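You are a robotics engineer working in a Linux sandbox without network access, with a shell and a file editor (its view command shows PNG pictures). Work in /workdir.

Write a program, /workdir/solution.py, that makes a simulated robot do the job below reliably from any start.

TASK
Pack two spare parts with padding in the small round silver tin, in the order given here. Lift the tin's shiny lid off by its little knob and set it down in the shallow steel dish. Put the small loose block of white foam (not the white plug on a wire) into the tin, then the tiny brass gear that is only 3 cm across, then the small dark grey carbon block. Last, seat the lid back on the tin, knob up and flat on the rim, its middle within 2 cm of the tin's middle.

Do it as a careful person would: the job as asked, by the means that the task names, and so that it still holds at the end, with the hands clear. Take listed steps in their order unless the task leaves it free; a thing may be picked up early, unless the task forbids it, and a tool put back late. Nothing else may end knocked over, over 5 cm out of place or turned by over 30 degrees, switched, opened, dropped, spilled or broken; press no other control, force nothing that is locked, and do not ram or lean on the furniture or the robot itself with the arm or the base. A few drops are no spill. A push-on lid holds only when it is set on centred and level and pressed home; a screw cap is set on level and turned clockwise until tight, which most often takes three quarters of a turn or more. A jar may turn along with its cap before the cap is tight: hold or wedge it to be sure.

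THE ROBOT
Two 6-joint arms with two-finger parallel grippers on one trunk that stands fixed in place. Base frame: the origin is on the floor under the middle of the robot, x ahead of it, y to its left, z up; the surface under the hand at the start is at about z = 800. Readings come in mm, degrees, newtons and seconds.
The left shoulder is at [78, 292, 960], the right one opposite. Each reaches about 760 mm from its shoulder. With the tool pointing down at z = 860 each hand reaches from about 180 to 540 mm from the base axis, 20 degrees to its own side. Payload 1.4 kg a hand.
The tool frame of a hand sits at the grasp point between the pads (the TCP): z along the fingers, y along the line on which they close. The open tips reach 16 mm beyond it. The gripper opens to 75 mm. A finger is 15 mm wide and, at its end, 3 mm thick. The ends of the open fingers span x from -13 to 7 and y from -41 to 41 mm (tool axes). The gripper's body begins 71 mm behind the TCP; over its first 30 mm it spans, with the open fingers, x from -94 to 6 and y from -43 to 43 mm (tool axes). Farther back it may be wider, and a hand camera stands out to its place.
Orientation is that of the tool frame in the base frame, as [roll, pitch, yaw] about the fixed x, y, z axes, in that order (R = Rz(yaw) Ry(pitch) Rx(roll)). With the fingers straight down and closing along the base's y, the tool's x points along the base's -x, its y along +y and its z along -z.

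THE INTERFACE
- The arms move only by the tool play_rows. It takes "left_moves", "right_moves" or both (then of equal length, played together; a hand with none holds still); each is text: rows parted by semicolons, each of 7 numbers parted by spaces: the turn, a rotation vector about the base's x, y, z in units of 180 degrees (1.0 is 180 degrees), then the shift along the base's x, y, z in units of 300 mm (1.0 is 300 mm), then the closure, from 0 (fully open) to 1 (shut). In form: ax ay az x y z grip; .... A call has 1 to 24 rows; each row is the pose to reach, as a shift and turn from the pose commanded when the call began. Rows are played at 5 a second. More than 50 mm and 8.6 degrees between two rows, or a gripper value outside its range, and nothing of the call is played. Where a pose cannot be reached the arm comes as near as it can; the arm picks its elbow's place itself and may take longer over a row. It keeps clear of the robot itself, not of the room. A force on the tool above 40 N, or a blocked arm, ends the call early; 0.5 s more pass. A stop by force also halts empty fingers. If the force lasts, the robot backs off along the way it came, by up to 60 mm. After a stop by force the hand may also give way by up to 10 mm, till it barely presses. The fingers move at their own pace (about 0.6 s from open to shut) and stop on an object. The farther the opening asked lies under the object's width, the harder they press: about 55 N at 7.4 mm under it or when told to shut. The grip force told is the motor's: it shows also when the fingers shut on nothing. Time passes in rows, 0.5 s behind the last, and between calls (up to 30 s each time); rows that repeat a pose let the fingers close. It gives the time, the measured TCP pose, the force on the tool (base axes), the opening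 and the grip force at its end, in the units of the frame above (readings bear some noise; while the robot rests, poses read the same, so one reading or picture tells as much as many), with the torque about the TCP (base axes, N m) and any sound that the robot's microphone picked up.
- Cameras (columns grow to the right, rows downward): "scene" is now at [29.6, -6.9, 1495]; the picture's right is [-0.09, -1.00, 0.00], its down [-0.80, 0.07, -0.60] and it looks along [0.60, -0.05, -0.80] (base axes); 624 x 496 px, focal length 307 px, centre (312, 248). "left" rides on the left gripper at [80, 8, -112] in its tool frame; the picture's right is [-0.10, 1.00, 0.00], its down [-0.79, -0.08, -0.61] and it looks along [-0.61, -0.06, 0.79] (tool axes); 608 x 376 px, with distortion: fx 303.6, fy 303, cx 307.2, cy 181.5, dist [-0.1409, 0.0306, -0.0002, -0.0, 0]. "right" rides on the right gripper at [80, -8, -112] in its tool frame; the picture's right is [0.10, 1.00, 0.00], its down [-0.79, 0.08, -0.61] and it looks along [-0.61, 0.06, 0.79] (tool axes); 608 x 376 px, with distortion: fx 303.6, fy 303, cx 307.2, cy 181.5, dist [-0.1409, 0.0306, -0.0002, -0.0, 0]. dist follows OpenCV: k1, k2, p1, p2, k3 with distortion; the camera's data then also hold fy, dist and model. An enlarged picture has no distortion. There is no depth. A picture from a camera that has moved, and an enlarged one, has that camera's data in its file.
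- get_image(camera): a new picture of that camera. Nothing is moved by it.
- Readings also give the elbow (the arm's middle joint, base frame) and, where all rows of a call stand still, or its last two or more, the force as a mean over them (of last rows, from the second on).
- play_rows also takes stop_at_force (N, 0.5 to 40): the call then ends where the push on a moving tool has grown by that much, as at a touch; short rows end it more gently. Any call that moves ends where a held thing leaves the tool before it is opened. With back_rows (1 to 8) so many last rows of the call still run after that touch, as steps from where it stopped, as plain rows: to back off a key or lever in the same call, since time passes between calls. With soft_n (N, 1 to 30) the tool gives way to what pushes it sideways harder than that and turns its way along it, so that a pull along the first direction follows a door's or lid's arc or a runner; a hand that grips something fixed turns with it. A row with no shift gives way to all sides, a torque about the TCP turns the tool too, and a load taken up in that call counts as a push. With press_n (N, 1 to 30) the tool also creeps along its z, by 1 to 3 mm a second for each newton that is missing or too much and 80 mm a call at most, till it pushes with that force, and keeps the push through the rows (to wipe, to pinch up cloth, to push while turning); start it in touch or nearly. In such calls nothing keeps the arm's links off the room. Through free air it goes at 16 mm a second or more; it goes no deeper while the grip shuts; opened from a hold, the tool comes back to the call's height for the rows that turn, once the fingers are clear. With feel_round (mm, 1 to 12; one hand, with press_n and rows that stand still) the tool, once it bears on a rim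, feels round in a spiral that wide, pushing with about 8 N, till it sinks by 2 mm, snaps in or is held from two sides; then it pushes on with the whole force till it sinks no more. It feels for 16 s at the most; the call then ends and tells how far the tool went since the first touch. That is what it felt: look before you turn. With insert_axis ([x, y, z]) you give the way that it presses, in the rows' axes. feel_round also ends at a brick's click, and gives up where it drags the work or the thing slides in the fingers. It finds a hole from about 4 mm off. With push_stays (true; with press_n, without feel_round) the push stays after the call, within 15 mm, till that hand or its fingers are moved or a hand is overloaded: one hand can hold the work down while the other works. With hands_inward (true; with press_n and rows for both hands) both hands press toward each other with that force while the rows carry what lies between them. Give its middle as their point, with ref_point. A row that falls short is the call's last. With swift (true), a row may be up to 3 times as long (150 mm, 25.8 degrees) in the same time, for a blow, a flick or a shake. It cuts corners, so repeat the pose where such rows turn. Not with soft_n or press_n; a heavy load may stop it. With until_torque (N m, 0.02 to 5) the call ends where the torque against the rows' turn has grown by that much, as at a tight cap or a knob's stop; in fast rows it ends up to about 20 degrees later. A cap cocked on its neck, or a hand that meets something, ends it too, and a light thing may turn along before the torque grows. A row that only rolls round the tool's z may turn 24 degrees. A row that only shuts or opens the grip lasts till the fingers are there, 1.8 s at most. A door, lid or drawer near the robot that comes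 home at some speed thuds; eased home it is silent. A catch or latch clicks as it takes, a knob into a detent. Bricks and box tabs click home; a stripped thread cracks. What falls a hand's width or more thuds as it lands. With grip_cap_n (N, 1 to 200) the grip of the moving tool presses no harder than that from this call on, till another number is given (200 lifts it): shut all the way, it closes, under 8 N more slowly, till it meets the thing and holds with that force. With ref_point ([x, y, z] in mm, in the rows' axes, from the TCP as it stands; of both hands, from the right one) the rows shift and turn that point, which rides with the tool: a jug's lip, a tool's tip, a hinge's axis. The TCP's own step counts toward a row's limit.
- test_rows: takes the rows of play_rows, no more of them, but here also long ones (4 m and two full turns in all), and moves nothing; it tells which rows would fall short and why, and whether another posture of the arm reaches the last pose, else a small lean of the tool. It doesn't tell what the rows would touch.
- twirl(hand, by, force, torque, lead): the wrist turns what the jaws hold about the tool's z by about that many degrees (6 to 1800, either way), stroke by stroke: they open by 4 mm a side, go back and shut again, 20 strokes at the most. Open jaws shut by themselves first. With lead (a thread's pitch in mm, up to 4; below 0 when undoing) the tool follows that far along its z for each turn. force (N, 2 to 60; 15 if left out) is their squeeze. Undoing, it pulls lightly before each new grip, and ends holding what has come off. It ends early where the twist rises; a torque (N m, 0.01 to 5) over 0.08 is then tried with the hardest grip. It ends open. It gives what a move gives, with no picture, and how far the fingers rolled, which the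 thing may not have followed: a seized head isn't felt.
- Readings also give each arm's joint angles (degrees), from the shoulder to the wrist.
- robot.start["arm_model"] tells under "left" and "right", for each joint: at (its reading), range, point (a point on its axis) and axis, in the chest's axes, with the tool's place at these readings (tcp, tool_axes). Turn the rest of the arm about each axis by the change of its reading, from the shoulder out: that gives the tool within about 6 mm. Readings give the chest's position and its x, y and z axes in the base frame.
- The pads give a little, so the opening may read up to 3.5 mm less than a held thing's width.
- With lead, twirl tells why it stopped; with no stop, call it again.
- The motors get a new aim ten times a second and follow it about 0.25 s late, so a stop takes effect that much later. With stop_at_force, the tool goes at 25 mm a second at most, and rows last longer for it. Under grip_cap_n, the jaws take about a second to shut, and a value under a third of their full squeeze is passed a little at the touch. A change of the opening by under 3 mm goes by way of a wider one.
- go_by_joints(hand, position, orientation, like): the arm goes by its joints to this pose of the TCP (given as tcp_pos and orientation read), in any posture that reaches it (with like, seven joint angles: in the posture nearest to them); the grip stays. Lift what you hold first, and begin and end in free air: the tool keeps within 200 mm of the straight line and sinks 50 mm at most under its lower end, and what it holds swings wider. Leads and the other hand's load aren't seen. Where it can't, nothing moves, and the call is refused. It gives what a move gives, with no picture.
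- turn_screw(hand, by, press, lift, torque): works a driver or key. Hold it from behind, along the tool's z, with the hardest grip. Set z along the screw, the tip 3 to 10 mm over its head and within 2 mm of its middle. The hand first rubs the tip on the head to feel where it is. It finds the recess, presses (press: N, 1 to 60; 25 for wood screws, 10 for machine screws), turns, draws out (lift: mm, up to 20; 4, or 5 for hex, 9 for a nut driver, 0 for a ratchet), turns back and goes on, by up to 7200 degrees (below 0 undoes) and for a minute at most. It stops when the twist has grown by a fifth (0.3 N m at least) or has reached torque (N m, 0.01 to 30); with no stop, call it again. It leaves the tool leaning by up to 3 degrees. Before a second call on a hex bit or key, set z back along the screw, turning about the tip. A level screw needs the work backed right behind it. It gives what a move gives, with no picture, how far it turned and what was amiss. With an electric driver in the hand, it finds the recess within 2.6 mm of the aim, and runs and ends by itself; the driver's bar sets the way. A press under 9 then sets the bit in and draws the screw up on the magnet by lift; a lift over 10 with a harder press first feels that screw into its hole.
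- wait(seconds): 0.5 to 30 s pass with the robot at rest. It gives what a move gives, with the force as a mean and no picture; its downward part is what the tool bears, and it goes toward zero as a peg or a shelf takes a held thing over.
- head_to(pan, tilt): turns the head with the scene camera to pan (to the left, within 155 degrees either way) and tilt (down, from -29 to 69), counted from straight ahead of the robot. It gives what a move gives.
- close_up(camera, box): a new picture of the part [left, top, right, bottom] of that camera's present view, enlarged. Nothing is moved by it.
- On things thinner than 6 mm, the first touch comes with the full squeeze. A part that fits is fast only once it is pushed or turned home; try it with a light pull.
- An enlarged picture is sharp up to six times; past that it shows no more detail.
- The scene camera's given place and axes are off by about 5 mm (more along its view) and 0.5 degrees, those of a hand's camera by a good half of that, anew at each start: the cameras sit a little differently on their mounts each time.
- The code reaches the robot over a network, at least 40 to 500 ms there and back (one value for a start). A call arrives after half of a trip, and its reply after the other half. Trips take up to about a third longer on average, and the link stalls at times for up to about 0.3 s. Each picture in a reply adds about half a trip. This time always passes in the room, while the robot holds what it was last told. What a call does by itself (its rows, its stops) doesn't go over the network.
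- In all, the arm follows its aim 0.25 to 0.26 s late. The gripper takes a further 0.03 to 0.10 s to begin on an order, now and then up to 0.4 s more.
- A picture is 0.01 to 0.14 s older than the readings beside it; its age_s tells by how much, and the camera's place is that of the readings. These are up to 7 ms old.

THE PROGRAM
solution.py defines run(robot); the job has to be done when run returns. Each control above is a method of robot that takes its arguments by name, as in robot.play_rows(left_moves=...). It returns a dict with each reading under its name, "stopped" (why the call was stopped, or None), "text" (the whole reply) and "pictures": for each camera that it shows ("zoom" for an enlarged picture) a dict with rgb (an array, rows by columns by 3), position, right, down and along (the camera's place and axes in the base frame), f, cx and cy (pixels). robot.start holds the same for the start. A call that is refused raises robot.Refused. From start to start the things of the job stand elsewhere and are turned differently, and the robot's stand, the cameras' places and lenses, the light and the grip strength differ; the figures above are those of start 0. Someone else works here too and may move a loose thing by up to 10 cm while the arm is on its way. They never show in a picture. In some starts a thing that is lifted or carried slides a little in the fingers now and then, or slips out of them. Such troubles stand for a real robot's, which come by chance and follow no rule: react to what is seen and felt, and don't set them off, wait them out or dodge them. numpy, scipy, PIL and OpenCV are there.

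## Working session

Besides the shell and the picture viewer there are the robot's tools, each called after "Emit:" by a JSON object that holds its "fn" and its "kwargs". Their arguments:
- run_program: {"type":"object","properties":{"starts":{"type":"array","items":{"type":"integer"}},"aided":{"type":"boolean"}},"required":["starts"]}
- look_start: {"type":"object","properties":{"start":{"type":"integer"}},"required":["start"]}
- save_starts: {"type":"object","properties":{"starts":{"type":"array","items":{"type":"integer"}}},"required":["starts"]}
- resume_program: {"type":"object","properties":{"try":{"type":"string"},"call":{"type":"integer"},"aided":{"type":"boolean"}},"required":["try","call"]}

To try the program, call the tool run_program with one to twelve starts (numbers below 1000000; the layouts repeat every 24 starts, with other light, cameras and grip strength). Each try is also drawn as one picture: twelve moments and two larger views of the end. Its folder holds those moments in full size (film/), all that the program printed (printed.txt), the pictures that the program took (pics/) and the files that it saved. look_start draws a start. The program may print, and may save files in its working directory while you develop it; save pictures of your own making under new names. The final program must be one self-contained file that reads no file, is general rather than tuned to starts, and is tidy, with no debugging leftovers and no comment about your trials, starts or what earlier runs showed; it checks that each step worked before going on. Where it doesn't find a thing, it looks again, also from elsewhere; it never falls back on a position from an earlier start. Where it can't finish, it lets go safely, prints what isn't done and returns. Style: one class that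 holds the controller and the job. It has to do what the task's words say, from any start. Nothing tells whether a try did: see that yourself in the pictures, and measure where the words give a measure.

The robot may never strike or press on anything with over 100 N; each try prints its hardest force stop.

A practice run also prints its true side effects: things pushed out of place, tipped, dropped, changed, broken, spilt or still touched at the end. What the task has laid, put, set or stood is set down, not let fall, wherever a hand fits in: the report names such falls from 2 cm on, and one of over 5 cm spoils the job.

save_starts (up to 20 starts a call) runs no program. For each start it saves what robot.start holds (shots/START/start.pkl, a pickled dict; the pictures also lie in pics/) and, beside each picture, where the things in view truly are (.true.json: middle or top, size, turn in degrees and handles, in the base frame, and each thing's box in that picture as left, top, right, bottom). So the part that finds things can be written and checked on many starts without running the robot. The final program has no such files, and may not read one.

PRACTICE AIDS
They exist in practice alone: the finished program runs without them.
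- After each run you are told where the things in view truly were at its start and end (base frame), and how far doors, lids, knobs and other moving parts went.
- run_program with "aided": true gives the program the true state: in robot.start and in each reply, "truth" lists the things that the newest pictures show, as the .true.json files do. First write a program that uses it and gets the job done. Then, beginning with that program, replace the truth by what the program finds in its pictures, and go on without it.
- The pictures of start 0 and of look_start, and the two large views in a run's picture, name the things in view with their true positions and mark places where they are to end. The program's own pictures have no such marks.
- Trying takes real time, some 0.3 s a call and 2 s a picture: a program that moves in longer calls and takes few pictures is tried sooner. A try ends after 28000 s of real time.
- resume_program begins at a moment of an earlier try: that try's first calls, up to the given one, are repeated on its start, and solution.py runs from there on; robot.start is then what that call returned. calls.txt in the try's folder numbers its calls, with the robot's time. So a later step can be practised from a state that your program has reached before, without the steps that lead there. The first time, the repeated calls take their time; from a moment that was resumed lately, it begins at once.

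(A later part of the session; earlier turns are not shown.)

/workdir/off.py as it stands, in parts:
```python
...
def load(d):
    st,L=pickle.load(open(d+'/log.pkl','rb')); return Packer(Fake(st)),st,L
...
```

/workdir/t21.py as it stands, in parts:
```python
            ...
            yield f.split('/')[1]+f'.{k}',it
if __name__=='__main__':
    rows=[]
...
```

Emit:
{"fn": "run_program", "kwargs": {"starts": [128,129,130,131,132,133,134,135,136,137,138,139]}}

```text
start 128: the program ran to its end; ended at 389 s after 188 calls; force stops 0; side effects: none; picture: runs/026_start128/film.png
truly, at the start (base frame, mm): plug middle [360.0, -50.0, 853.0], turned 180.0 degrees; steel parts dish middle [500.0, -80.0, 821.0], turned 180.0 degrees; foam piece middle [325.0, -189.0, 809.0]; dross tin middle [360.0, -50.0, 820.0], turned 180.0 degrees; brass pinion middle [333.0, 82.0, 806.0], turned 86.0 degrees; carbon brush middle [440.0, 43.0, 804.0], turned 5.0 degrees; output shaft middle [346.0, -262.0, 850.0], turned to -0.0 degrees (shut -2.0, open 2.0); worm gearbox middle [366.0, -319.0, 859.0], turned -164.0 degrees; output shaft middle [519.0, -196.0, 850.0], turned to -0.0 degrees (shut -2.0, open 2.0); output shaft middle [468.0, -326.0, 850.0], turned to -0.0 degrees (shut -2.0, open 2.0); worm gearbox middle [525.0, -257.0, 859.0], turned -178.0 degrees; worm gearbox middle [491.0, -383.0, 859.0], turned -162.0 degrees; white connector middle [576.0, -182.0, 808.0], turned -108.0 degrees; worm gearbox middle [363.0, -504.0, 859.0], turned -80.0 degrees; output shaft middle [364.0, -507.0, 850.0], turned to 0.0 degrees (shut -2.0, open 2.0); worm gearbox middle [671.0, -247.0, 859.0], turned 168.0 degrees
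truly, at the end (base frame, mm): plug middle [359.0, -53.0, 853.0], turned -176.0 degrees; steel parts dish middle [500.0, -80.0, 821.0], turned 180.0 degrees; foam piece middle [350.0, -62.0, 813.0]; dross tin middle [361.0, -50.0, 820.0], turned -180.0 degrees; brass pinion middle [367.0, -46.0, 810.0], turned 72.0 degrees; carbon brush middle [357.0, -48.0, 824.0], turned -139.0 degrees; worm gearbox middle [366.0, -319.0, 859.0], turned -164.0 degrees; output shaft middle [346.0, -262.0, 850.0], turned to -0.0 degrees (shut -2.0, open 2.0); worm gearbox middle [363.0, -504.0, 859.0], turned -80.0 degrees; output shaft middle [364.0, -507.0, 850.0], turned to 0.0 degrees (shut -2.0, open 2.0); output shaft middle [468.0, -326.0, 850.0], turned to -0.0 degrees (shut -2.0, open 2.0); output shaft middle [282.0, -561.0, 850.0], turned to -0.0 degrees (shut -2.0, open 2.0); worm gearbox middle [491.0, -383.0, 859.0], turned -162.0 degrees; worm gearbox middle [525.0, -257.0, 859.0], turned -178.0 degrees; worm gearbox middle [271.0, -621.0, 859.0], turned 166.0 degrees; output shaft middle [519.0, -196.0, 850.0], turned to -0.0 degrees (shut -2.0, open 2.0)
truly, parts that move: output shaft turns from -2 (shut) to 2 (open) degrees: -0 at the start, -0 to -0 on the way, -0 at the end; output shaft turns from -2 (shut) to 2 (open) degrees: -0 at the start, -0 to -0 on the way, -0 at the end; output shaft turns from -2 (shut) to 2 (open) degrees: -0 at the start, -0 to -0 on the way, -0 at the end; output shaft turns from -2 (shut) to 2 (open) degrees: 0 at the start, 0 to 0 on the way, 0 at the end; output shaft turns from -2 (shut) to 2 (open) degrees: -0 at the start, -0 to -0 on the way, -0 at the end; output shaft turns from -2 (shut) to 2 (open) degrees: -0 at the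 start, -0 to -0 on the way, -0 at the end
Setback: the lid slipped out of the fingers.
The foam, the gear and the carbon block are in the tin, and the lid is on.

start 129: the program ran to its end; ended at 339 s after 168 calls; force stops 0; side effects: none; picture: runs/026_start129/film.png
truly, at the start (base frame, mm): plug middle [410.0, 0.0, 853.0], turned 180.0 degrees; steel parts dish middle [550.0, -30.0, 821.0], turned 180.0 degrees; foam piece middle [375.0, -139.0, 809.0]; dross tin middle [410.0, 0.0, 820.0], turned 180.0 degrees; brass pinion middle [410.0, 67.0, 806.0], turned 92.0 degrees; carbon brush middle [471.0, 228.0, 804.0], turned 51.0 degrees; output shaft middle [396.0, -212.0, 850.0], turned to -0.0 degrees (shut -2.0, open 2.0); worm gearbox middle [416.0, -269.0, 859.0], turned -164.0 degrees; output shaft middle [569.0, -146.0, 850.0], turned to -0.0 degrees (shut -2.0, open 2.0); output shaft middle [518.0, -276.0, 850.0], turned to -0.0 degrees (shut -2.0, open 2.0); worm gearbox middle [575.0, -207.0, 859.0], turned -178.0 degrees; worm gearbox middle [541.0, -333.0, 859.0], turned -162.0 degrees; worm gearbox middle [413.0, -454.0, 859.0], turned -80.0 degrees; white connector middle [626.0, -132.0, 808.0], turned -108.0 degrees; output shaft middle [414.0, -457.0, 850.0], turned to 0.0 degrees (shut -2.0, open 2.0)
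truly, at the end (base frame, mm): plug middle [407.0, -3.0, 853.0], turned -179.0 degrees; steel parts dish middle [550.0, -30.0, 821.0], turned 180.0 degrees; foam piece middle [396.0, -11.0, 813.0]; dross tin middle [410.0, 0.0, 820.0], turned -180.0 degrees; brass pinion middle [417.0, 3.0, 810.0], turned -164.0 degrees; carbon brush middle [412.0, -2.0, 820.0], turned -76.0 degrees; output shaft middle [332.0, -511.0, 850.0], turned to -0.0 degrees (shut -2.0, open 2.0); worm gearbox middle [416.0, -269.0, 859.0], turned -164.0 degrees; worm gearbox middle [413.0, -454.0, 859.0], turned -80.0 degrees; output shaft middle [414.0, -457.0, 850.0], turned to 0.0 degrees (shut -2.0, open 2.0); output shaft middle [396.0, -212.0, 850.0], turned to -0.0 degrees (shut -2.0, open 2.0); worm gearbox middle [321.0, -571.0, 859.0], turned 166.0 degrees; output shaft middle [518.0, -276.0, 850.0], turned to -0.0 degrees (shut -2.0, open 2.0); worm gearbox middle [541.0, -333.0, 859.0], turned -162.0 degrees; gear motor middle [444.0, -577.0, 922.0], turned -172.0 degrees; worm gearbox middle [575.0, -207.0, 859.0], turned -178.0 degrees
truly, parts that move: output shaft turns from -2 (shut) to 2 (open) degrees: -0 at the start, -0 to -0 on the way, -0 at the end; output shaft turns from -2 (shut) to 2 (open) degrees: -0 at the start, -0 to -0 on the way, -0 at the end; output shaft turns from -2 (shut) to 2 (open) degrees: -0 at the start, -0 to -0 on the way, -0 at the end; output shaft turns from -2 (shut) to 2 (open) degrees: 0 at the start, 0 to 0 on the way, 0 at the end; output shaft turns from -2 (shut) to 2 (open) degrees: -0 at the start, -0 to -0 on the way, -0 at the end; output shaft turns from -2 (shut) to 2 (open) degrees: -0 at the start, -0 to -0 on the way,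 -0 at the end; output shaft turns from -2 (shut) to 2 (open) degrees: -0 at the start, -0 to -0 on the way, -0 at the end
The foam, the gear and the carbon block are in the tin, and the lid is on.

start 130: the program ran to its end; ended at 328 s after 165 calls; force stops 0; side effects: none; picture: runs/026_start130/film.png
truly, at the start (base frame, mm): plug middle [410.0, -50.0, 853.0], turned 180.0 degrees; steel parts dish middle [537.0, -52.0, 821.0], turned -92.0 degrees; foam piece middle [375.0, -189.0, 809.0]; dross tin middle [410.0, -50.0, 820.0], turned 180.0 degrees; brass pinion middle [311.0, 87.0, 806.0], turned -11.0 degrees; carbon brush middle [440.0, 170.0, 804.0], turned 28.0 degrees; output shaft middle [396.0, -262.0, 850.0], turned to -0.0 degrees (shut -2.0, open 2.0); worm gearbox middle [416.0, -319.0, 859.0], turned -164.0 degrees; output shaft middle [569.0, -196.0, 850.0], turned to -0.0 degrees (shut -2.0, open 2.0); output shaft middle [518.0, -326.0, 850.0], turned to -0.0 degrees (shut -2.0, open 2.0); worm gearbox middle [575.0, -257.0, 859.0], turned -178.0 degrees; worm gearbox middle [541.0, -383.0, 859.0], turned -162.0 degrees; white connector middle [626.0, -182.0, 808.0], turned -108.0 degrees
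truly, at the end (base frame, mm): plug middle [411.0, -49.0, 853.0], turned 180.0 degrees; steel parts dish middle [537.0, -52.0, 821.0], turned -92.0 degrees; foam piece middle [407.0, -60.0, 812.0]; dross tin middle [414.0, -48.0, 820.0], turned 175.0 degrees; brass pinion middle [426.0, -46.0, 810.0], turned 29.0 degrees; carbon brush middle [416.0, -51.0, 822.0], turned -54.0 degrees; worm gearbox middle [416.0, -319.0, 859.0], turned -164.0 degrees; output shaft middle [396.0, -262.0, 850.0], turned to -0.0 degrees (shut -2.0, open 2.0); worm gearbox middle [413.0, -504.0, 859.0], turned -80.0 degrees; output shaft middle [414.0, -507.0, 850.0], turned to 0.0 degrees (shut -2.0, open 2.0); output shaft middle [332.0, -561.0, 850.0], turned to -0.0 degrees (shut -2.0, open 2.0); output shaft middle [518.0, -326.0, 850.0], turned to -0.0 degrees (shut -2.0, open 2.0); worm gearbox middle [541.0, -383.0, 859.0], turned -162.0 degrees; worm gearbox middle [321.0, -621.0, 859.0], turned 166.0 degrees; worm gearbox middle [575.0, -257.0, 859.0], turned -178.0 degrees; output shaft middle [569.0, -196.0, 850.0], turned to -0.0 degrees (shut -2.0, open 2.0)
truly, parts that move: output shaft turns from -2 (shut) to 2 (open) degrees: -0 at the start, -0 to -0 on the way, -0 at the end; output shaft turns from -2 (shut) to 2 (open) degrees: -0 at the start, -0 to -0 on the way, -0 at the end; output shaft turns from -2 (shut) to 2 (open) degrees: -0 at the start, -0 to -0 on the way, -0 at the end; output shaft turns from -2 (shut) to 2 (open) degrees: 0 at the start, 0 to 0 on the way, 0 at the end; output shaft turns from -2 (shut) to 2 (open) degrees: -0 at the start, -0 to -0 on the way, -0 at the end; output shaft turns from -2 (shut) to 2 (open) degrees: -0 at the start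, -0 to -0 on the way, -0 at the end
The foam, the gear and the carbon block are in the tin, and the lid is on.

start 131: the program ran to its end; ended at 348 s after 189 calls; force stops 0; side effects: none; picture: runs/026_start131/film.png
truly, at the start (base frame, mm): plug middle [410.0, -50.0, 853.0], turned 180.0 degrees; steel parts dish middle [550.0, -80.0, 821.0], turned 180.0 degrees; foam piece middle [375.0, -189.0, 809.0]; dross tin middle [410.0, -50.0, 820.0], turned 180.0 degrees; brass pinion middle [344.0, -61.0, 806.0], turned 33.0 degrees; carbon brush middle [505.0, 49.0, 804.0], turned -174.0 degrees; output shaft middle [396.0, -262.0, 850.0], turned to -0.0 degrees (shut -2.0, open 2.0); worm gearbox middle [416.0, -319.0, 859.0], turned -164.0 degrees; output shaft middle [518.0, -326.0, 850.0], turned to -0.0 degrees (shut -2.0, open 2.0); output shaft middle [569.0, -196.0, 850.0], turned to -0.0 degrees (shut -2.0, open 2.0); worm gearbox middle [575.0, -257.0, 859.0], turned -178.0 degrees; worm gearbox middle [541.0, -383.0, 859.0], turned -162.0 degrees; worm gearbox middle [413.0, -504.0, 859.0], turned -80.0 degrees; output shaft middle [414.0, -507.0, 850.0], turned to 0.0 degrees (shut -2.0, open 2.0); shaft sleeve middle [644.0, 297.0, 820.0], turned -71.0 degrees; shaft sleeve middle [645.0, 362.0, 820.0], turned -93.0 degrees
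truly, at the end (base frame, mm): plug middle [411.0, -52.0, 853.0], turned -180.0 degrees; steel parts dish middle [550.0, -80.0, 821.0], turned 180.0 degrees; foam piece middle [401.0, -38.0, 812.0]; dross tin middle [412.0, -51.0, 820.0], turned 180.0 degrees; brass pinion middle [420.0, -57.0, 810.0], turned -13.0 degrees; carbon brush middle [413.0, -50.0, 822.0], turned 134.0 degrees; worm gearbox middle [416.0, -319.0, 859.0], turned -164.0 degrees; output shaft middle [396.0, -262.0, 850.0], turned to -0.0 degrees (shut -2.0, open 2.0); worm gearbox middle [413.0, -504.0, 859.0], turned -80.0 degrees; output shaft middle [414.0, -507.0, 850.0], turned to 0.0 degrees (shut -2.0, open 2.0); output shaft middle [332.0, -561.0, 850.0], turned to -0.0 degrees (shut -2.0, open 2.0); output shaft middle [518.0, -326.0, 850.0], turned to -0.0 degrees (shut -2.0, open 2.0); worm gearbox middle [541.0, -383.0, 859.0], turned -162.0 degrees; worm gearbox middle [321.0, -621.0, 859.0], turned 166.0 degrees; worm gearbox middle [575.0, -257.0, 859.0], turned -178.0 degrees; output shaft middle [569.0, -196.0, 850.0], turned to -0.0 degrees (shut -2.0, open 2.0)
truly, parts that move: output shaft turns from -2 (shut) to 2 (open) degrees: -0 at the start, -0 to -0 on the way, -0 at the end; output shaft turns from -2 (shut) to 2 (open) degrees: -0 at the start, -0 to -0 on the way, -0 at the end; output shaft turns from -2 (shut) to 2 (open) degrees: -0 at the start, -0 to -0 on the way, -0 at the end; output shaft turns from -2 (shut) to 2 (open) degrees: 0 at the start, 0 to 0 on the way, 0 at the end; output shaft turns from -2 (shut) to 2 (open) degrees: -0 at the start, -0 to -0 on the way, -0 at the end; output shaft turns from -2 (shut) to 2 (open) degrees: -0 at the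 start, -0 to -0 on the way, -0 at the end
Setback: the brass gear is no longer where it was seen.
The foam, the gear and the carbon block are in the tin, and the lid is on.

start 132: the program ran to its end; ended at 321 s after 165 calls; force stops 0; side effects: none; picture: runs/026_start132/film.png
truly, at the start (base frame, mm): plug middle [410.0, -50.0, 853.0], turned 180.0 degrees; steel parts dish middle [550.0, -80.0, 821.0], turned 180.0 degrees; foam piece middle [375.0, -189.0, 809.0]; dross tin middle [410.0, -50.0, 820.0], turned 180.0 degrees; brass pinion middle [475.0, 145.0, 806.0], turned -22.0 degrees; carbon brush middle [393.0, 142.0, 804.0], turned 109.0 degrees; output shaft middle [396.0, -262.0, 850.0], turned to -0.0 degrees (shut -2.0, open 2.0); worm gearbox middle [416.0, -319.0, 859.0], turned -164.0 degrees; output shaft middle [518.0, -326.0, 850.0], turned to -0.0 degrees (shut -2.0, open 2.0); output shaft middle [569.0, -196.0, 850.0], turned to -0.0 degrees (shut -2.0, open 2.0); worm gearbox middle [575.0, -257.0, 859.0], turned -178.0 degrees; worm gearbox middle [541.0, -383.0, 859.0], turned -162.0 degrees; worm gearbox middle [413.0, -504.0, 859.0], turned -80.0 degrees; white connector middle [626.0, -182.0, 808.0], turned -108.0 degrees; output shaft middle [414.0, -507.0, 850.0], turned to 0.0 degrees (shut -2.0, open 2.0); output shaft middle [332.0, -561.0, 850.0], turned to -0.0 degrees (shut -2.0, open 2.0)
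truly, at the end (base frame, mm): plug middle [408.0, -52.0, 853.0], turned -180.0 degrees; steel parts dish middle [550.0, -80.0, 821.0], turned 180.0 degrees; foam piece middle [398.0, -62.0, 813.0]; dross tin middle [410.0, -50.0, 820.0], turned -180.0 degrees; brass pinion middle [415.0, -44.0, 810.0], turned 26.0 degrees; carbon brush middle [410.0, -45.0, 823.0], turned 87.0 degrees; worm gearbox middle [416.0, -319.0, 859.0], turned -164.0 degrees; output shaft middle [396.0, -262.0, 850.0], turned to -0.0 degrees (shut -2.0, open 2.0); worm gearbox middle [413.0, -504.0, 859.0], turned -80.0 degrees; output shaft middle [414.0, -507.0, 850.0], turned to 0.0 degrees (shut -2.0, open 2.0); output shaft middle [332.0, -561.0, 850.0], turned to -0.0 degrees (shut -2.0, open 2.0); output shaft middle [518.0, -326.0, 850.0], turned to -0.0 degrees (shut -2.0, open 2.0); worm gearbox middle [541.0, -383.0, 859.0], turned -162.0 degrees; worm gearbox middle [321.0, -621.0, 859.0], turned 166.0 degrees; worm gearbox middle [575.0, -257.0, 859.0], turned -178.0 degrees; output shaft middle [569.0, -196.0, 850.0], turned to -0.0 degrees (shut -2.0, open 2.0)
truly, parts that move: output shaft turns from -2 (shut) to 2 (open) degrees: -0 at the start, -0 to -0 on the way, -0 at the end; output shaft turns from -2 (shut) to 2 (open) degrees: -0 at the start, -0 to -0 on the way, -0 at the end; output shaft turns from -2 (shut) to 2 (open) degrees: -0 at the start, -0 to -0 on the way, -0 at the end; output shaft turns from -2 (shut) to 2 (open) degrees: 0 at the start, 0 to 0 on the way, 0 at the end; output shaft turns from -2 (shut) to 2 (open) degrees: -0 at the start, -0 to -0 on the way, -0 at the end; output shaft turns from -2 (shut) to 2 (open) degrees: -0 at the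 start, -0 to -0 on the way, -0 at the end
The foam, the gear and the carbon block are in the tin, and the lid is on.

start 133: the program ran to its end; ended at 354 s after 188 calls; force stops 0; side effects: none; picture: runs/026_start133/film.png
truly, at the start (base frame, mm): plug middle [360.0, 50.0, 853.0], turned -180.0 degrees; steel parts dish middle [500.0, 20.0, 821.0], turned 180.0 degrees; foam piece middle [325.0, -89.0, 809.0]; dross tin middle [360.0, 50.0, 820.0], turned -180.0 degrees; brass pinion middle [287.0, 225.0, 806.0], turned -135.0 degrees; carbon brush middle [447.0, 266.0, 804.0], turned -87.0 degrees; output shaft middle [364.0, -407.0, 850.0], turned to 0.0 degrees (shut -2.0, open 2.0); worm gearbox middle [363.0, -403.0, 859.0], turned -80.0 degrees; gear motor middle [395.0, -526.0, 922.0], turned -172.0 degrees; worm gearbox middle [491.0, -283.0, 859.0], turned -162.0 degrees; gear motor middle [512.0, -594.0, 922.0], turned -175.0 degrees; output shaft middle [282.0, -461.0, 850.0], turned to -0.0 degrees (shut -2.0, open 2.0); worm gearbox middle [271.0, -521.0, 859.0], turned 166.0 degrees; output shaft middle [469.0, -226.0, 850.0], turned to -0.0 degrees (shut -2.0, open 2.0); worm gearbox middle [636.0, -264.0, 859.0], turned -156.0 degrees; worm gearbox middle [367.0, -219.0, 859.0], turned -164.0 degrees
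truly, at the end (base frame, mm): plug middle [361.0, 55.0, 853.0], turned -180.0 degrees; steel parts dish middle [500.0, 20.0, 821.0], turned -180.0 degrees; foam piece middle [373.0, 67.0, 813.0]; dross tin middle [364.0, 53.0, 820.0], turned -178.0 degrees; brass pinion middle [361.0, 46.0, 810.0], turned -123.0 degrees; carbon brush middle [365.0, 51.0, 820.0], turned -10.0 degrees; worm gearbox middle [363.0, -403.0, 859.0], turned -80.0 degrees; output shaft middle [364.0, -407.0, 850.0], turned to 0.0 degrees (shut -2.0, open 2.0); output shaft middle [282.0, -461.0, 850.0], turned to -0.0 degrees (shut -2.0, open 2.0); worm gearbox middle [367.0, -219.0, 859.0], turned -164.0 degrees; worm gearbox middle [271.0, -521.0, 859.0], turned 166.0 degrees; output shaft middle [346.0, -162.0, 850.0], turned to -0.0 degrees (shut -2.0, open 2.0); gear motor middle [395.0, -526.0, 922.0], turned -172.0 degrees; worm gearbox middle [491.0, -283.0, 859.0], turned -162.0 degrees; output shaft middle [469.0, -226.0, 850.0], turned to -0.0 degrees (shut -2.0, open 2.0); worm gearbox middle [525.0, -157.0, 859.0], turned -178.0 degrees
truly, parts that move: output shaft turns from -2 (shut) to 2 (open) degrees: 0 at the start, 0 to 0 on the way, 0 at the end; output shaft turns from -2 (shut) to 2 (open) degrees: -0 at the start, -0 to -0 on the way, -0 at the end; output shaft turns from -2 (shut) to 2 (open) degrees: -0 at the start, -0 to -0 on the way, -0 at the end; output shaft turns from -2 (shut) to 2 (open) degrees: -0 at the start, -0 to -0 on the way, -0 at the end; output shaft turns from -2 (shut) to 2 (open) degrees: -0 at the start, -0 to -0 on the way, -0 at the end; output shaft turns from -2 (shut) to 2 (open) degrees: -0 at the start, -0 to -0 on the way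, -0 at the end; output shaft turns from -2 (shut) to 2 (open) degrees: -0 at the start, -0 to -0 on the way, -0 at the end
Setback: the brass gear is no longer where it was seen.
The foam, the gear and the carbon block are in the tin, and the lid is on.

start 134: the program ran to its end; ended at 360 s after 187 calls; force stops 0; side effects: none; picture: runs/026_start134/film.png
truly, at the start (base frame, mm): plug middle [410.0, 0.0, 853.0], turned 180.0 degrees; steel parts dish middle [544.0, 6.0, 821.0], turned 7.0 degrees; foam piece middle [375.0, -139.0, 809.0]; dross tin middle [410.0, 0.0, 820.0], turned 180.0 degrees; brass pinion middle [352.0, 131.0, 806.0], turned 87.0 degrees; carbon brush middle [553.0, 194.0, 804.0], turned -130.0 degrees; output shaft middle [396.0, -212.0, 850.0], turned to -0.0 degrees (shut -2.0, open 2.0); worm gearbox middle [416.0, -269.0, 859.0], turned -164.0 degrees; output shaft middle [569.0, -146.0, 850.0], turned to -0.0 degrees (shut -2.0, open 2.0); output shaft middle [518.0, -276.0, 850.0], turned to -0.0 degrees (shut -2.0, open 2.0); worm gearbox middle [575.0, -207.0, 859.0], turned -178.0 degrees; worm gearbox middle [541.0, -333.0, 859.0], turned -162.0 degrees; worm gearbox middle [413.0, -454.0, 859.0], turned -80.0 degrees; white connector middle [626.0, -132.0, 808.0], turned -108.0 degrees; output shaft middle [414.0, -457.0, 850.0], turned to 0.0 degrees (shut -2.0, open 2.0)
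truly, at the end (base frame, mm): plug middle [408.0, 0.0, 853.0], turned -171.0 degrees; steel parts dish middle [544.0, 6.0, 821.0], turned 7.0 degrees; foam piece middle [422.0, 14.0, 813.0]; dross tin middle [411.0, 1.0, 820.0], turned -180.0 degrees; brass pinion middle [404.0, -7.0, 810.0], turned 69.0 degrees; carbon brush middle [409.0, 1.0, 823.0], turned 57.0 degrees; worm gearbox middle [416.0, -269.0, 859.0], turned -164.0 degrees; worm gearbox middle [413.0, -454.0, 859.0], turned -80.0 degrees; output shaft middle [332.0, -511.0, 850.0], turned to -0.0 degrees (shut -2.0, open 2.0); output shaft middle [414.0, -457.0, 850.0], turned to 0.0 degrees (shut -2.0, open 2.0); output shaft middle [396.0, -212.0, 850.0], turned to -0.0 degrees (shut -2.0, open 2.0); worm gearbox middle [321.0, -571.0, 859.0], turned 166.0 degrees; output shaft middle [518.0, -276.0, 850.0], turned to -0.0 degrees (shut -2.0, open 2.0); worm gearbox middle [541.0, -333.0, 859.0], turned -162.0 degrees; gear motor middle [444.0, -577.0, 922.0], turned -172.0 degrees; worm gearbox middle [575.0, -207.0, 859.0], turned -178.0 degrees
truly, parts that move: output shaft turns from -2 (shut) to 2 (open) degrees: -0 at the start, -0 to -0 on the way, -0 at the end; output shaft turns from -2 (shut) to 2 (open) degrees: -0 at the start, -0 to -0 on the way, -0 at the end; output shaft turns from -2 (shut) to 2 (open) degrees: -0 at the start, -0 to -0 on the way, -0 at the end; output shaft turns from -2 (shut) to 2 (open) degrees: 0 at the start, 0 to 0 on the way, 0 at the end; output shaft turns from -2 (shut) to 2 (open) degrees: -0 at the start, -0 to -0 on the way, -0 at the end; output shaft turns from -2 (shut) to 2 (open) degrees: -0 at the start, -0 to -0 on the way, -0 at the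 end; output shaft turns from -2 (shut) to 2 (open) degrees: -0 at the start, -0 to -0 on the way, -0 at the end; output shaft turns from -2 (shut) to 2 (open) degrees: 0 at the start, 0 to 0 on the way, 0 at the end
Setback: the lid slipped out of the fingers.
The foam, the gear and the carbon block are in the tin, and the lid is on.

start 135: the program ran to its end; ended at 332 s after 168 calls; force stops 0; side effects: none; picture: runs/026_start135/film.png
truly, at the start (base frame, mm): plug middle [410.0, -50.0, 853.0], turned -180.0 degrees; steel parts dish middle [552.0, -13.0, 821.0], turned 94.0 degrees; foam piece middle [375.0, -189.0, 809.0]; dross tin middle [410.0, -50.0, 820.0], turned -180.0 degrees; brass pinion middle [327.0, 161.0, 806.0], turned 167.0 degrees; carbon brush middle [492.0, 174.0, 804.0], turned 164.0 degrees; output shaft middle [396.0, -262.0, 850.0], turned to -0.0 degrees (shut -2.0, open 2.0); worm gearbox middle [417.0, -319.0, 859.0], turned -164.0 degrees; output shaft middle [569.0, -196.0, 850.0], turned to -0.0 degrees (shut -2.0, open 2.0); output shaft middle [519.0, -326.0, 850.0], turned to -0.0 degrees (shut -2.0, open 2.0); worm gearbox middle [575.0, -257.0, 859.0], turned -178.0 degrees; worm gearbox middle [541.0, -383.0, 859.0], turned -162.0 degrees
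truly, at the end (base frame, mm): plug middle [419.0, -48.0, 853.0], turned -180.0 degrees; steel parts dish middle [552.0, -13.0, 821.0], turned 94.0 degrees; foam piece middle [414.0, -61.0, 814.0]; dross tin middle [419.0, -47.0, 820.0], turned -169.0 degrees; brass pinion middle [428.0, -39.0, 810.0], turned 138.0 degrees; carbon brush middle [418.0, -42.0, 823.0], turned 113.0 degrees; worm gearbox middle [417.0, -319.0, 859.0], turned -164.0 degrees; output shaft middle [396.0, -262.0, 850.0], turned to -0.0 degrees (shut -2.0, open 2.0); worm gearbox middle [413.0, -503.0, 859.0], turned -80.0 degrees; output shaft middle [414.0, -507.0, 850.0], turned to 0.0 degrees (shut -2.0, open 2.0); output shaft middle [332.0, -561.0, 850.0], turned to -0.0 degrees (shut -2.0, open 2.0); output shaft middle [519.0, -326.0, 850.0], turned to -0.0 degrees (shut -2.0, open 2.0); worm gearbox middle [541.0, -383.0, 859.0], turned -162.0 degrees; worm gearbox middle [321.0, -621.0, 859.0], turned 166.0 degrees; worm gearbox middle [575.0, -257.0, 859.0], turned -178.0 degrees; output shaft middle [569.0, -196.0, 850.0], turned to -0.0 degrees (shut -2.0, open 2.0)
truly, parts that move: output shaft turns from -2 (shut) to 2 (open) degrees: -0 at the start, -0 to -0 on the way, -0 at the end; output shaft turns from -2 (shut) to 2 (open) degrees: -0 at the start, -0 to -0 on the way, -0 at the end; output shaft turns from -2 (shut) to 2 (open) degrees: -0 at the start, -0 to -0 on the way, -0 at the end; output shaft turns from -2 (shut) to 2 (open) degrees: 0 at the start, 0 to 0 on the way, 0 at the end; output shaft turns from -2 (shut) to 2 (open) degrees: -0 at the start, -0 to -0 on the way, -0 at the end; output shaft turns from -2 (shut) to 2 (open) degrees: -0 at the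 start, -0 to -0 on the way, -0 at the end; output shaft turns from -2 (shut) to 2 (open) degrees: -0 at the start, -0 to -0 on the way, -0 at the end
The foam, the gear and the carbon block are in the tin, and the lid is on.

start 136: the program ran to its end; ended at 372 s after 169 calls; force stops 0; side effects: none; picture: runs/026_start136/film.png
truly, at the start (base frame, mm): plug middle [460.0, -50.0, 853.0], turned -180.0 degrees; steel parts dish middle [600.0, -80.0, 821.0], turned 180.0 degrees; foam piece middle [425.0, -189.0, 809.0]; dross tin middle [460.0, -50.0, 820.0], turned -180.0 degrees; brass pinion middle [514.0, 175.0, 806.0], turned -153.0 degrees; carbon brush middle [572.0, 109.0, 804.0], turned 177.0 degrees; worm gearbox middle [467.0, -319.0, 859.0], turned -164.0 degrees; output shaft middle [619.0, -196.0, 850.0], turned to -0.0 degrees (shut -2.0, open 2.0); output shaft middle [569.0, -326.0, 850.0], turned to -0.0 degrees (shut -2.0, open 2.0); shaft sleeve middle [693.0, 297.0, 820.0], turned -71.0 degrees; worm gearbox middle [625.0, -257.0, 859.0], turned -178.0 degrees; shaft sleeve middle [695.0, 362.0, 820.0], turned -93.0 degrees
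truly, at the end (base frame, mm): plug middle [458.0, -50.0, 853.0], turned 180.0 degrees; steel parts dish middle [600.0, -80.0, 821.0], turned 180.0 degrees; foam piece middle [445.0, -38.0, 813.0]; dross tin middle [459.0, -49.0, 820.0], turned -179.0 degrees; brass pinion middle [464.0, -53.0, 810.0], turned 165.0 degrees; carbon brush middle [466.0, -54.0, 820.0], turned 118.0 degrees; output shaft middle [446.0, -262.0, 850.0], turned to -0.0 degrees (shut -2.0, open 2.0); worm gearbox middle [467.0, -319.0, 859.0], turned -164.0 degrees; worm gearbox middle [463.0, -503.0, 859.0], turned -80.0 degrees; output shaft middle [382.0, -561.0, 850.0], turned to -0.0 degrees (shut -2.0, open 2.0); output shaft middle [464.0, -507.0, 850.0], turned to 0.0 degrees (shut -2.0, open 2.0); output shaft middle [569.0, -326.0, 850.0], turned to -0.0 degrees (shut -2.0, open 2.0); worm gearbox middle [371.0, -621.0, 859.0], turned 166.0 degrees; worm gearbox middle [591.0, -383.0, 859.0], turned -162.0 degrees; worm gearbox middle [625.0, -257.0, 859.0], turned -178.0 degrees; gear motor middle [495.0, -626.0, 922.0], turned -172.0 degrees
truly, parts that move: output shaft turns from -2 (shut) to 2 (open) degrees: -0 at the start, -0 to -0 on the way, -0 at the end; output shaft turns from -2 (shut) to 2 (open) degrees: -0 at the start, -0 to -0 on the way, -0 at the end; output shaft turns from -2 (shut) to 2 (open) degrees: 0 at the start, 0 to 0 on the way, 0 at the end; output shaft turns from -2 (shut) to 2 (open) degrees: -0 at the start, -0 to -0 on the way, -0 at the end; output shaft turns from -2 (shut) to 2 (open) degrees: -0 at the start, -0 to -0 on the way, -0 at the end; output shaft turns from -2 (shut) to 2 (open) degrees: -0 at the start, -0 to -0 on the way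, -0 at the end; output shaft turns from -2 (shut) to 2 (open) degrees: -0 at the start, -0 to -0 on the way, -0 at the end
The foam, the gear and the carbon block are in the tin, and the lid is on.

start 137: the program ran to its end; ended at 396 s after 173 calls; force stops 0; side effects: none; picture: runs/026_start137/film.png
truly, at the start (base frame, mm): plug middle [460.0, 0.0, 853.0], turned -180.0 degrees; steel parts dish middle [600.0, -30.0, 821.0], turned 180.0 degrees; foam piece middle [425.0, -139.0, 809.0]; dross tin middle [460.0, 0.0, 820.0], turned -180.0 degrees; brass pinion middle [442.0, 128.0, 806.0], turned 130.0 degrees; carbon brush middle [391.0, 49.0, 804.0], turned -96.0 degrees; worm gearbox middle [467.0, -269.0, 859.0], turned -164.0 degrees; output shaft middle [446.0, -212.0, 850.0], turned to -0.0 degrees (shut -2.0, open 2.0); worm gearbox middle [463.0, -453.0, 859.0], turned -80.0 degrees; output shaft middle [464.0, -457.0, 850.0], turned to 0.0 degrees (shut -2.0, open 2.0); output shaft middle [382.0, -511.0, 850.0], turned to -0.0 degrees (shut -2.0, open 2.0); worm gearbox middle [371.0, -571.0, 859.0], turned 166.0 degrees; worm gearbox middle [591.0, -333.0, 859.0], turned -162.0 degrees; shaft sleeve middle [693.0, 347.0, 820.0], turned -71.0 degrees; worm gearbox middle [625.0, -207.0, 859.0], turned -178.0 degrees; output shaft middle [619.0, -146.0, 850.0], turned to -0.0 degrees (shut -2.0, open 2.0)
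truly, at the end (base frame, mm): plug middle [460.0, -2.0, 853.0], turned -165.0 degrees; steel parts dish middle [600.0, -30.0, 821.0], turned -180.0 degrees; foam piece middle [451.0, -14.0, 813.0]; dross tin middle [461.0, 0.0, 820.0], turned 179.0 degrees; worm gearbox middle [467.0, -269.0, 859.0], turned -164.0 degrees; output shaft middle [446.0, -212.0, 850.0], turned to -0.0 degrees (shut -2.0, open 2.0); output shaft middle [382.0, -511.0, 850.0], turned to -0.0 degrees (shut -2.0, open 2.0); worm gearbox middle [463.0, -453.0, 859.0], turned -80.0 degrees; output shaft middle [464.0, -457.0, 850.0], turned to 0.0 degrees (shut -2.0, open 2.0); worm gearbox middle [371.0, -571.0, 859.0], turned 166.0 degrees; output shaft middle [569.0, -276.0, 850.0], turned to -0.0 degrees (shut -2.0, open 2.0); worm gearbox middle [591.0, -333.0, 859.0], turned -162.0 degrees; gear motor middle [495.0, -576.0, 922.0], turned -172.0 degrees; worm gearbox middle [625.0, -207.0, 859.0], turned -178.0 degrees; output shaft middle [619.0, -146.0, 850.0], turned to -0.0 degrees (shut -2.0, open 2.0)
truly, parts that move: output shaft turns from -2 (shut) to 2 (open) degrees: -0 at the start, -0 to -0 on the way, -0 at the end; output shaft turns from -2 (shut) to 2 (open) degrees: 0 at the start, 0 to 0 on the way, 0 at the end; output shaft turns from -2 (shut) to 2 (open) degrees: -0 at the start, -0 to -0 on the way, -0 at the end; output shaft turns from -2 (shut) to 2 (open) degrees: -0 at the start, -0 to -0 on the way, -0 at the end; output shaft turns from -2 (shut) to 2 (open) degrees: -0 at the start, -0 to -0 on the way, -0 at the end; output shaft turns from -2 (shut) to 2 (open) degrees: -0 at the start, -0 to -0 on the way, -0 at the end; output shaft turns from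 -2 (shut) to 2 (open) degrees: -0 at the start, -0 to -0 on the way, -0 at the end
The foam, the gear and the carbon block are in the tin, and the lid is on.

start 138: the program ran to its end; ended at 411 s after 185 calls; force stops 0; side effects: none; picture: runs/026_start138/film.png
truly, at the start (base frame, mm): plug middle [460.0, -50.0, 853.0], turned 180.0 degrees; steel parts dish middle [582.0, -27.0, 821.0], turned -1.0 degrees; foam piece middle [425.0, -189.0, 809.0]; dross tin middle [460.0, -50.0, 820.0], turned 180.0 degrees; brass pinion middle [471.0, 159.0, 806.0], turned -117.0 degrees; carbon brush middle [526.0, 200.0, 804.0], turned 42.0 degrees; output shaft middle [446.0, -262.0, 850.0], turned to -0.0 degrees (shut -2.0, open 2.0); worm gearbox middle [466.0, -319.0, 859.0], turned -164.0 degrees; output shaft middle [568.0, -326.0, 850.0], turned to -0.0 degrees (shut -2.0, open 2.0); worm gearbox middle [625.0, -257.0, 859.0], turned -178.0 degrees
truly, at the end (base frame, mm): plug middle [463.0, -50.0, 853.0], turned 179.0 degrees; steel parts dish middle [582.0, -27.0, 821.0], turned -1.0 degrees; foam piece middle [472.0, -62.0, 813.0]; dross tin middle [461.0, -50.0, 820.0], turned 180.0 degrees; brass pinion middle [456.0, -43.0, 810.0], turned 152.0 degrees; carbon brush middle [462.0, -54.0, 824.0], turned -43.0 degrees; output shaft middle [446.0, -262.0, 850.0], turned to -0.0 degrees (shut -2.0, open 2.0); worm gearbox middle [466.0, -319.0, 859.0], turned -164.0 degrees; worm gearbox middle [463.0, -504.0, 859.0], turned -80.0 degrees; output shaft middle [382.0, -561.0, 850.0], turned to -0.0 degrees (shut -2.0, open 2.0); output shaft middle [464.0, -507.0, 850.0], turned to 0.0 degrees (shut -2.0, open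 2.0); worm gearbox middle [371.0, -621.0, 859.0], turned 166.0 degrees; worm gearbox middle [591.0, -383.0, 859.0], turned -162.0 degrees; worm gearbox middle [625.0, -257.0, 859.0], turned -178.0 degrees; output shaft middle [619.0, -196.0, 850.0], turned to -0.0 degrees (shut -2.0, open 2.0); gear motor middle [494.0, -627.0, 922.0], turned -172.0 degrees
truly, parts that move: output shaft turns from -2 (shut) to 2 (open) degrees: -0 at the start, -0 to -0 on the way, -0 at the end; output shaft turns from -2 (shut) to 2 (open) degrees: -0 at the start, -0 to -0 on the way, -0 at the end; output shaft turns from -2 (shut) to 2 (open) degrees: 0 at the start, 0 to 0 on the way, 0 at the end; output shaft turns from -2 (shut) to 2 (open) degrees: -0 at the start, -0 to -0 on the way, -0 at the end; output shaft turns from -2 (shut) to 2 (open) degrees: -0 at the start, -0 to -0 on the way, -0 at the end; output shaft turns from -2 (shut) to 2 (open) degrees: -0 at the start, -0 to -0 on the way, -0 at the end; output shaft turns from -2 (shut) to 2 (open) degrees: -0 at the start, -0 to -0 on the way, -0 at the end
Setback: the tin is no longer where it was seen.
The foam, the gear and the carbon block are in the tin, and the lid is on.

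start 139: the program ran to its end; ended at 344 s after 175 calls; force stops 0; side effects: none; picture: runs/026_start139/film.png
truly, at the start (base frame, mm): plug middle [460.0, 0.0, 853.0], turned -180.0 degrees; steel parts dish middle [600.0, -30.0, 821.0], turned 180.0 degrees; foam piece middle [425.0, -139.0, 809.0]; dross tin middle [460.0, 0.0, 820.0], turned -180.0 degrees; brass pinion middle [541.0, 208.0, 806.0], turned -48.0 degrees; carbon brush middle [489.0, 96.0, 804.0], turned -50.0 degrees; output shaft middle [446.0, -212.0, 850.0], turned to -0.0 degrees (shut -2.0, open 2.0); worm gearbox middle [467.0, -269.0, 859.0], turned -164.0 degrees; output shaft middle [569.0, -276.0, 850.0], turned to -0.0 degrees (shut -2.0, open 2.0); output shaft middle [619.0, -146.0, 850.0], turned to -0.0 degrees (shut -2.0, open 2.0); worm gearbox middle [625.0, -207.0, 859.0], turned -178.0 degrees; worm gearbox middle [463.0, -453.0, 859.0], turned -80.0 degrees; output shaft middle [464.0, -457.0, 850.0], turned to 0.0 degrees (shut -2.0, open 2.0); worm gearbox middle [591.0, -333.0, 859.0], turned -162.0 degrees
truly, at the end (base frame, mm): plug middle [460.0, -1.0, 853.0], turned -164.0 degrees; steel parts dish middle [600.0, -30.0, 821.0], turned -180.0 degrees; foam piece middle [448.0, -10.0, 813.0]; dross tin middle [460.0, 0.0, 820.0], turned -180.0 degrees; brass pinion middle [467.0, 7.0, 810.0], turned -153.0 degrees; carbon brush middle [462.0, -6.0, 823.0], turned -80.0 degrees; worm gearbox middle [467.0, -269.0, 859.0], turned -164.0 degrees; output shaft middle [446.0, -212.0, 850.0], turned to -0.0 degrees (shut -2.0, open 2.0); output shaft middle [382.0, -511.0, 850.0], turned to -0.0 degrees (shut -2.0, open 2.0);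 worm gearbox middle [463.0, -453.0, 859.0], turned -80.0 degrees; output shaft middle [464.0, -457.0, 850.0], turned to 0.0 degrees (shut -2.0, open 2.0); worm gearbox middle [371.0, -571.0, 859.0], turned 166.0 degrees; output shaft middle [569.0, -276.0, 850.0], turned to -0.0 degrees (shut -2.0, open 2.0); worm gearbox middle [591.0, -333.0, 859.0], turned -162.0 degrees; gear motor middle [495.0, -576.0, 922.0], turned -172.0 degrees; worm gearbox middle [625.0, -207.0, 859.0], turned -178.0 degrees
truly, parts that move: output shaft turns from -2 (shut) to 2 (open) degrees: -0 at the start, -0 to -0 on the way, -0 at the end; output shaft turns from -2 (shut) to 2 (open) degrees: -0 at the start, -0 to -0 on the way, -0 at the end; output shaft turns from -2 (shut) to 2 (open) degrees: -0 at the start, -0 to -0 on the way, -0 at the end; output shaft turns from -2 (shut) to 2 (open) degrees: 0 at the start, 0 to 0 on the way, 0 at the end; output shaft turns from -2 (shut) to 2 (open) degrees: -0 at the start, -0 to -0 on the way, -0 at the end; output shaft turns from -2 (shut) to 2 (open) degrees: -0 at the start, -0 to -0 on the way, -0 at the end; output shaft turns from -2 (shut) to 2 (open) degrees: -0 at the start, -0 to -0 on the way, -0 at the end
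The foam, the gear and the carbon block are in the tin, and the lid is on.
```

```bash
cd /workdir && cat tinpics.py; ls runs/026_start137 runs/026_start137/pics | head -80; cat runs/026_start137/pics/$(ls runs/026_start137/pics | grep zoom | grep json | tail -1)
```

```text
"""montage of the last open-tin view and the final view of each try, from the program's own head pictures"""
from off import *
import glob
rows=[]
for d in [x for p in sys.argv[1:] for x in sorted(glob.glob(f'runs/{p}'))]:
    P,st,L=load(d)
    S=[(i,state) for i,(c,k,r,state) in enumerate(L) if c=='get_image' and k['camera']=='scene']
    pair=[]
    for want in (lambda:P.lies_in(CARBON,TIN) and P.lies_in(LID,DISH),lambda:True):
        for i,state in S[::-1]:
            restore(P,state)
            if want(): break
        it=iter(L[i:]); P.robot.head_to=lambda **k:{}
        P.robot.get_image=P.robot.close_up=lambda **k:next(it)[2]
        for a in P.arms.values(): a.parked=True
        im=crop(P.survey(),P.seen['tin'].at+UP*32,55,1.8); cv2.putText(im,d.split('start')[1],(3,16),0,.6,(0,255,255),2); pair.append(im)
    rows.append(np.vstack(pair))
while len(rows)%6: rows.append(0*rows[0])
cv2.imwrite('v/a.png',np.vstack([np.hstack(rows[k:k+6]) for k in range(0,len(rows),6)]))
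runs/026_start137:
calls.txt
film
film.png
pics
printed.txt
solution.py

runs/026_start137/pics:
000_left.json
000_left.png
000_right.json
000_right.png
000_scene.json
000_scene.png
009_scene.json
009_scene.png
010_zoom.json
010_zoom.png
011_zoom.json
011_zoom.png
012_zoom.json
012_zoom.png
013_zoom.json
013_zoom.png
018_left.json
018_left.png
026_right.json
026_right.png
031_scene.json
031_scene.png
032_zoom.json
032_zoom.png
033_zoom.json
033_zoom.png
034_zoom.json
034_zoom.png
035_zoom.json
035_zoom.png
041_right.json
041_right.png
044_right.json
044_right.png
052_right.json
052_right.png
066_scene.json
066_scene.png
067_zoom.json
067_zoom.png
068_zoom.json
068_zoom.png
069_zoom.json
069_zoom.png
070_zoom.json
070_zoom.png
076_left.json
076_left.png
079_left.json
079_left.png
090_left.json
090_left.png
105_scene.json
105_scene.png
106_zoom.json
106_zoom.png
107_zoom.json
107_zoom.png
108_zoom.json
108_zoom.png
109_zoom.json
109_zoom.png
114_right.json
114_right.png
118_right.json
118_right.png
124_right.json
124_right.png
137_scene.json
137_scene.png
138_zoom.json
{"position": [24.7, 3.7, 1489.0], "right": [0.0523, -0.9986, 0.0], "down": [-0.8463, -0.0443, -0.5309], "along": [0.5301, 0.0278, -0.8475], "f": 1089.0, "cx": 11.8, "cy": 8.7, "age_s": 0.041}
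```

View /workdir/runs/026_start137/film.png

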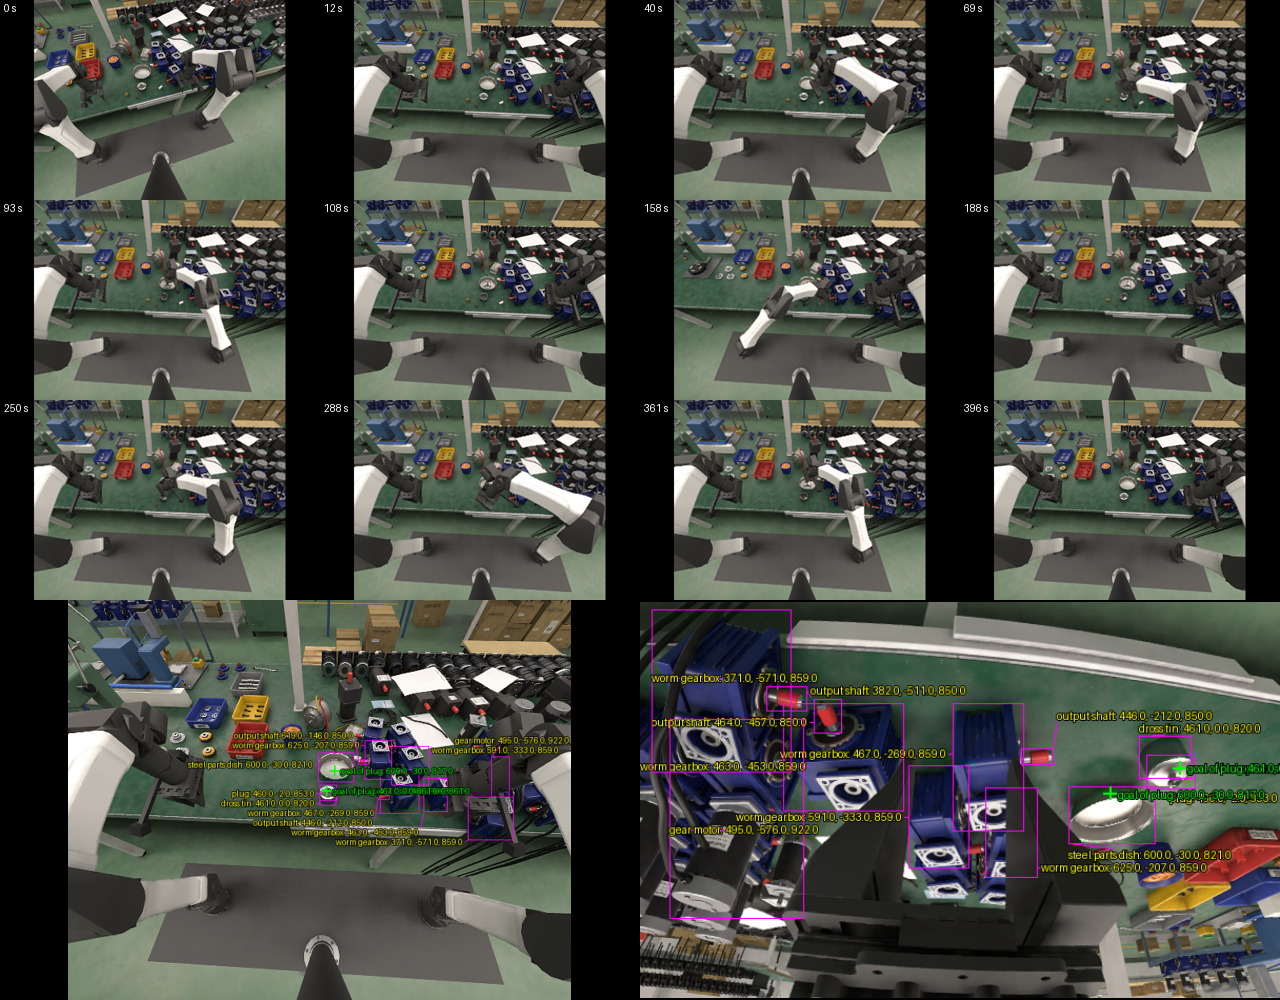

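```bash
cd /workdir && cat > tinfilm.py <<'EOF'
"""rows: each try; columns: the tin in every head survey (from the saved zoom pictures)"""
import sys,glob,json,re,cv2,numpy as np
def tiles(d):
    out=[];cur=[]
    for f in sorted(glob.glob(d+'/pics/*_zoom.json')):
        cur.append(f)
        if len(cur)==4: out.append(cur);cur=[]
    return out
def crop(group,at,half=60,px=130):
    u=np.linspace(half,-half,px); img=np.zeros((px,px,3),np.uint8)
    X,Y=np.meshgrid(u,u,indexing='ij'); P=np.stack([X+at[0],Y+at[1],0*X+at[2]],-1)
    for f in group:
        c=json.load(open(f)); im=cv2.imread(f[:-5]+'.png'); q=P-c['position']
        z=q@c['along']; x=c['cx']-.5+c['f']*(q@c['right'])/z; y=c['cy']-.5+c['f']*(q@c['down'])/z
        ok=(x>=0)&(y>=0)&(x<im.shape[1]-1)&(y<im.shape[0]-1)
        img[ok]=cv2.remap(im,x.astype(np.float32),y.astype(np.float32),cv2.INTER_CUBIC)[ok]
    return img
if __name__=='__main__':
    rows=[]
    for a in sys.argv[1:]:
        d,x,y=a.split(',')
        r=[crop(g,(float(x),float(y),835)) for g in tiles('runs/'+d)][1:]
        cv2.putText(r[0],d.split('start')[1],(3,16),0,.6,(0,255,255),2); rows.append(r)
    n=max(map(len,rows))
    cv2.imwrite('v/a.png',np.vstack([np.hstack(r+[0*r[0]]*(n-len(r))) for r in rows]))
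EOF
python3 tinfilm.py 026_start128,361,-50 026_start129,410,0 026_start130,412,-50 026_start131,410,-50 026_start132,410,-50 026_start133,362,52 026_start134,410,0 026_start135,415,-48 026_start136,460,-50 026_start137,460,0 026_start138,460,-50 026_start139,460,0
```

```text
(no output)
```

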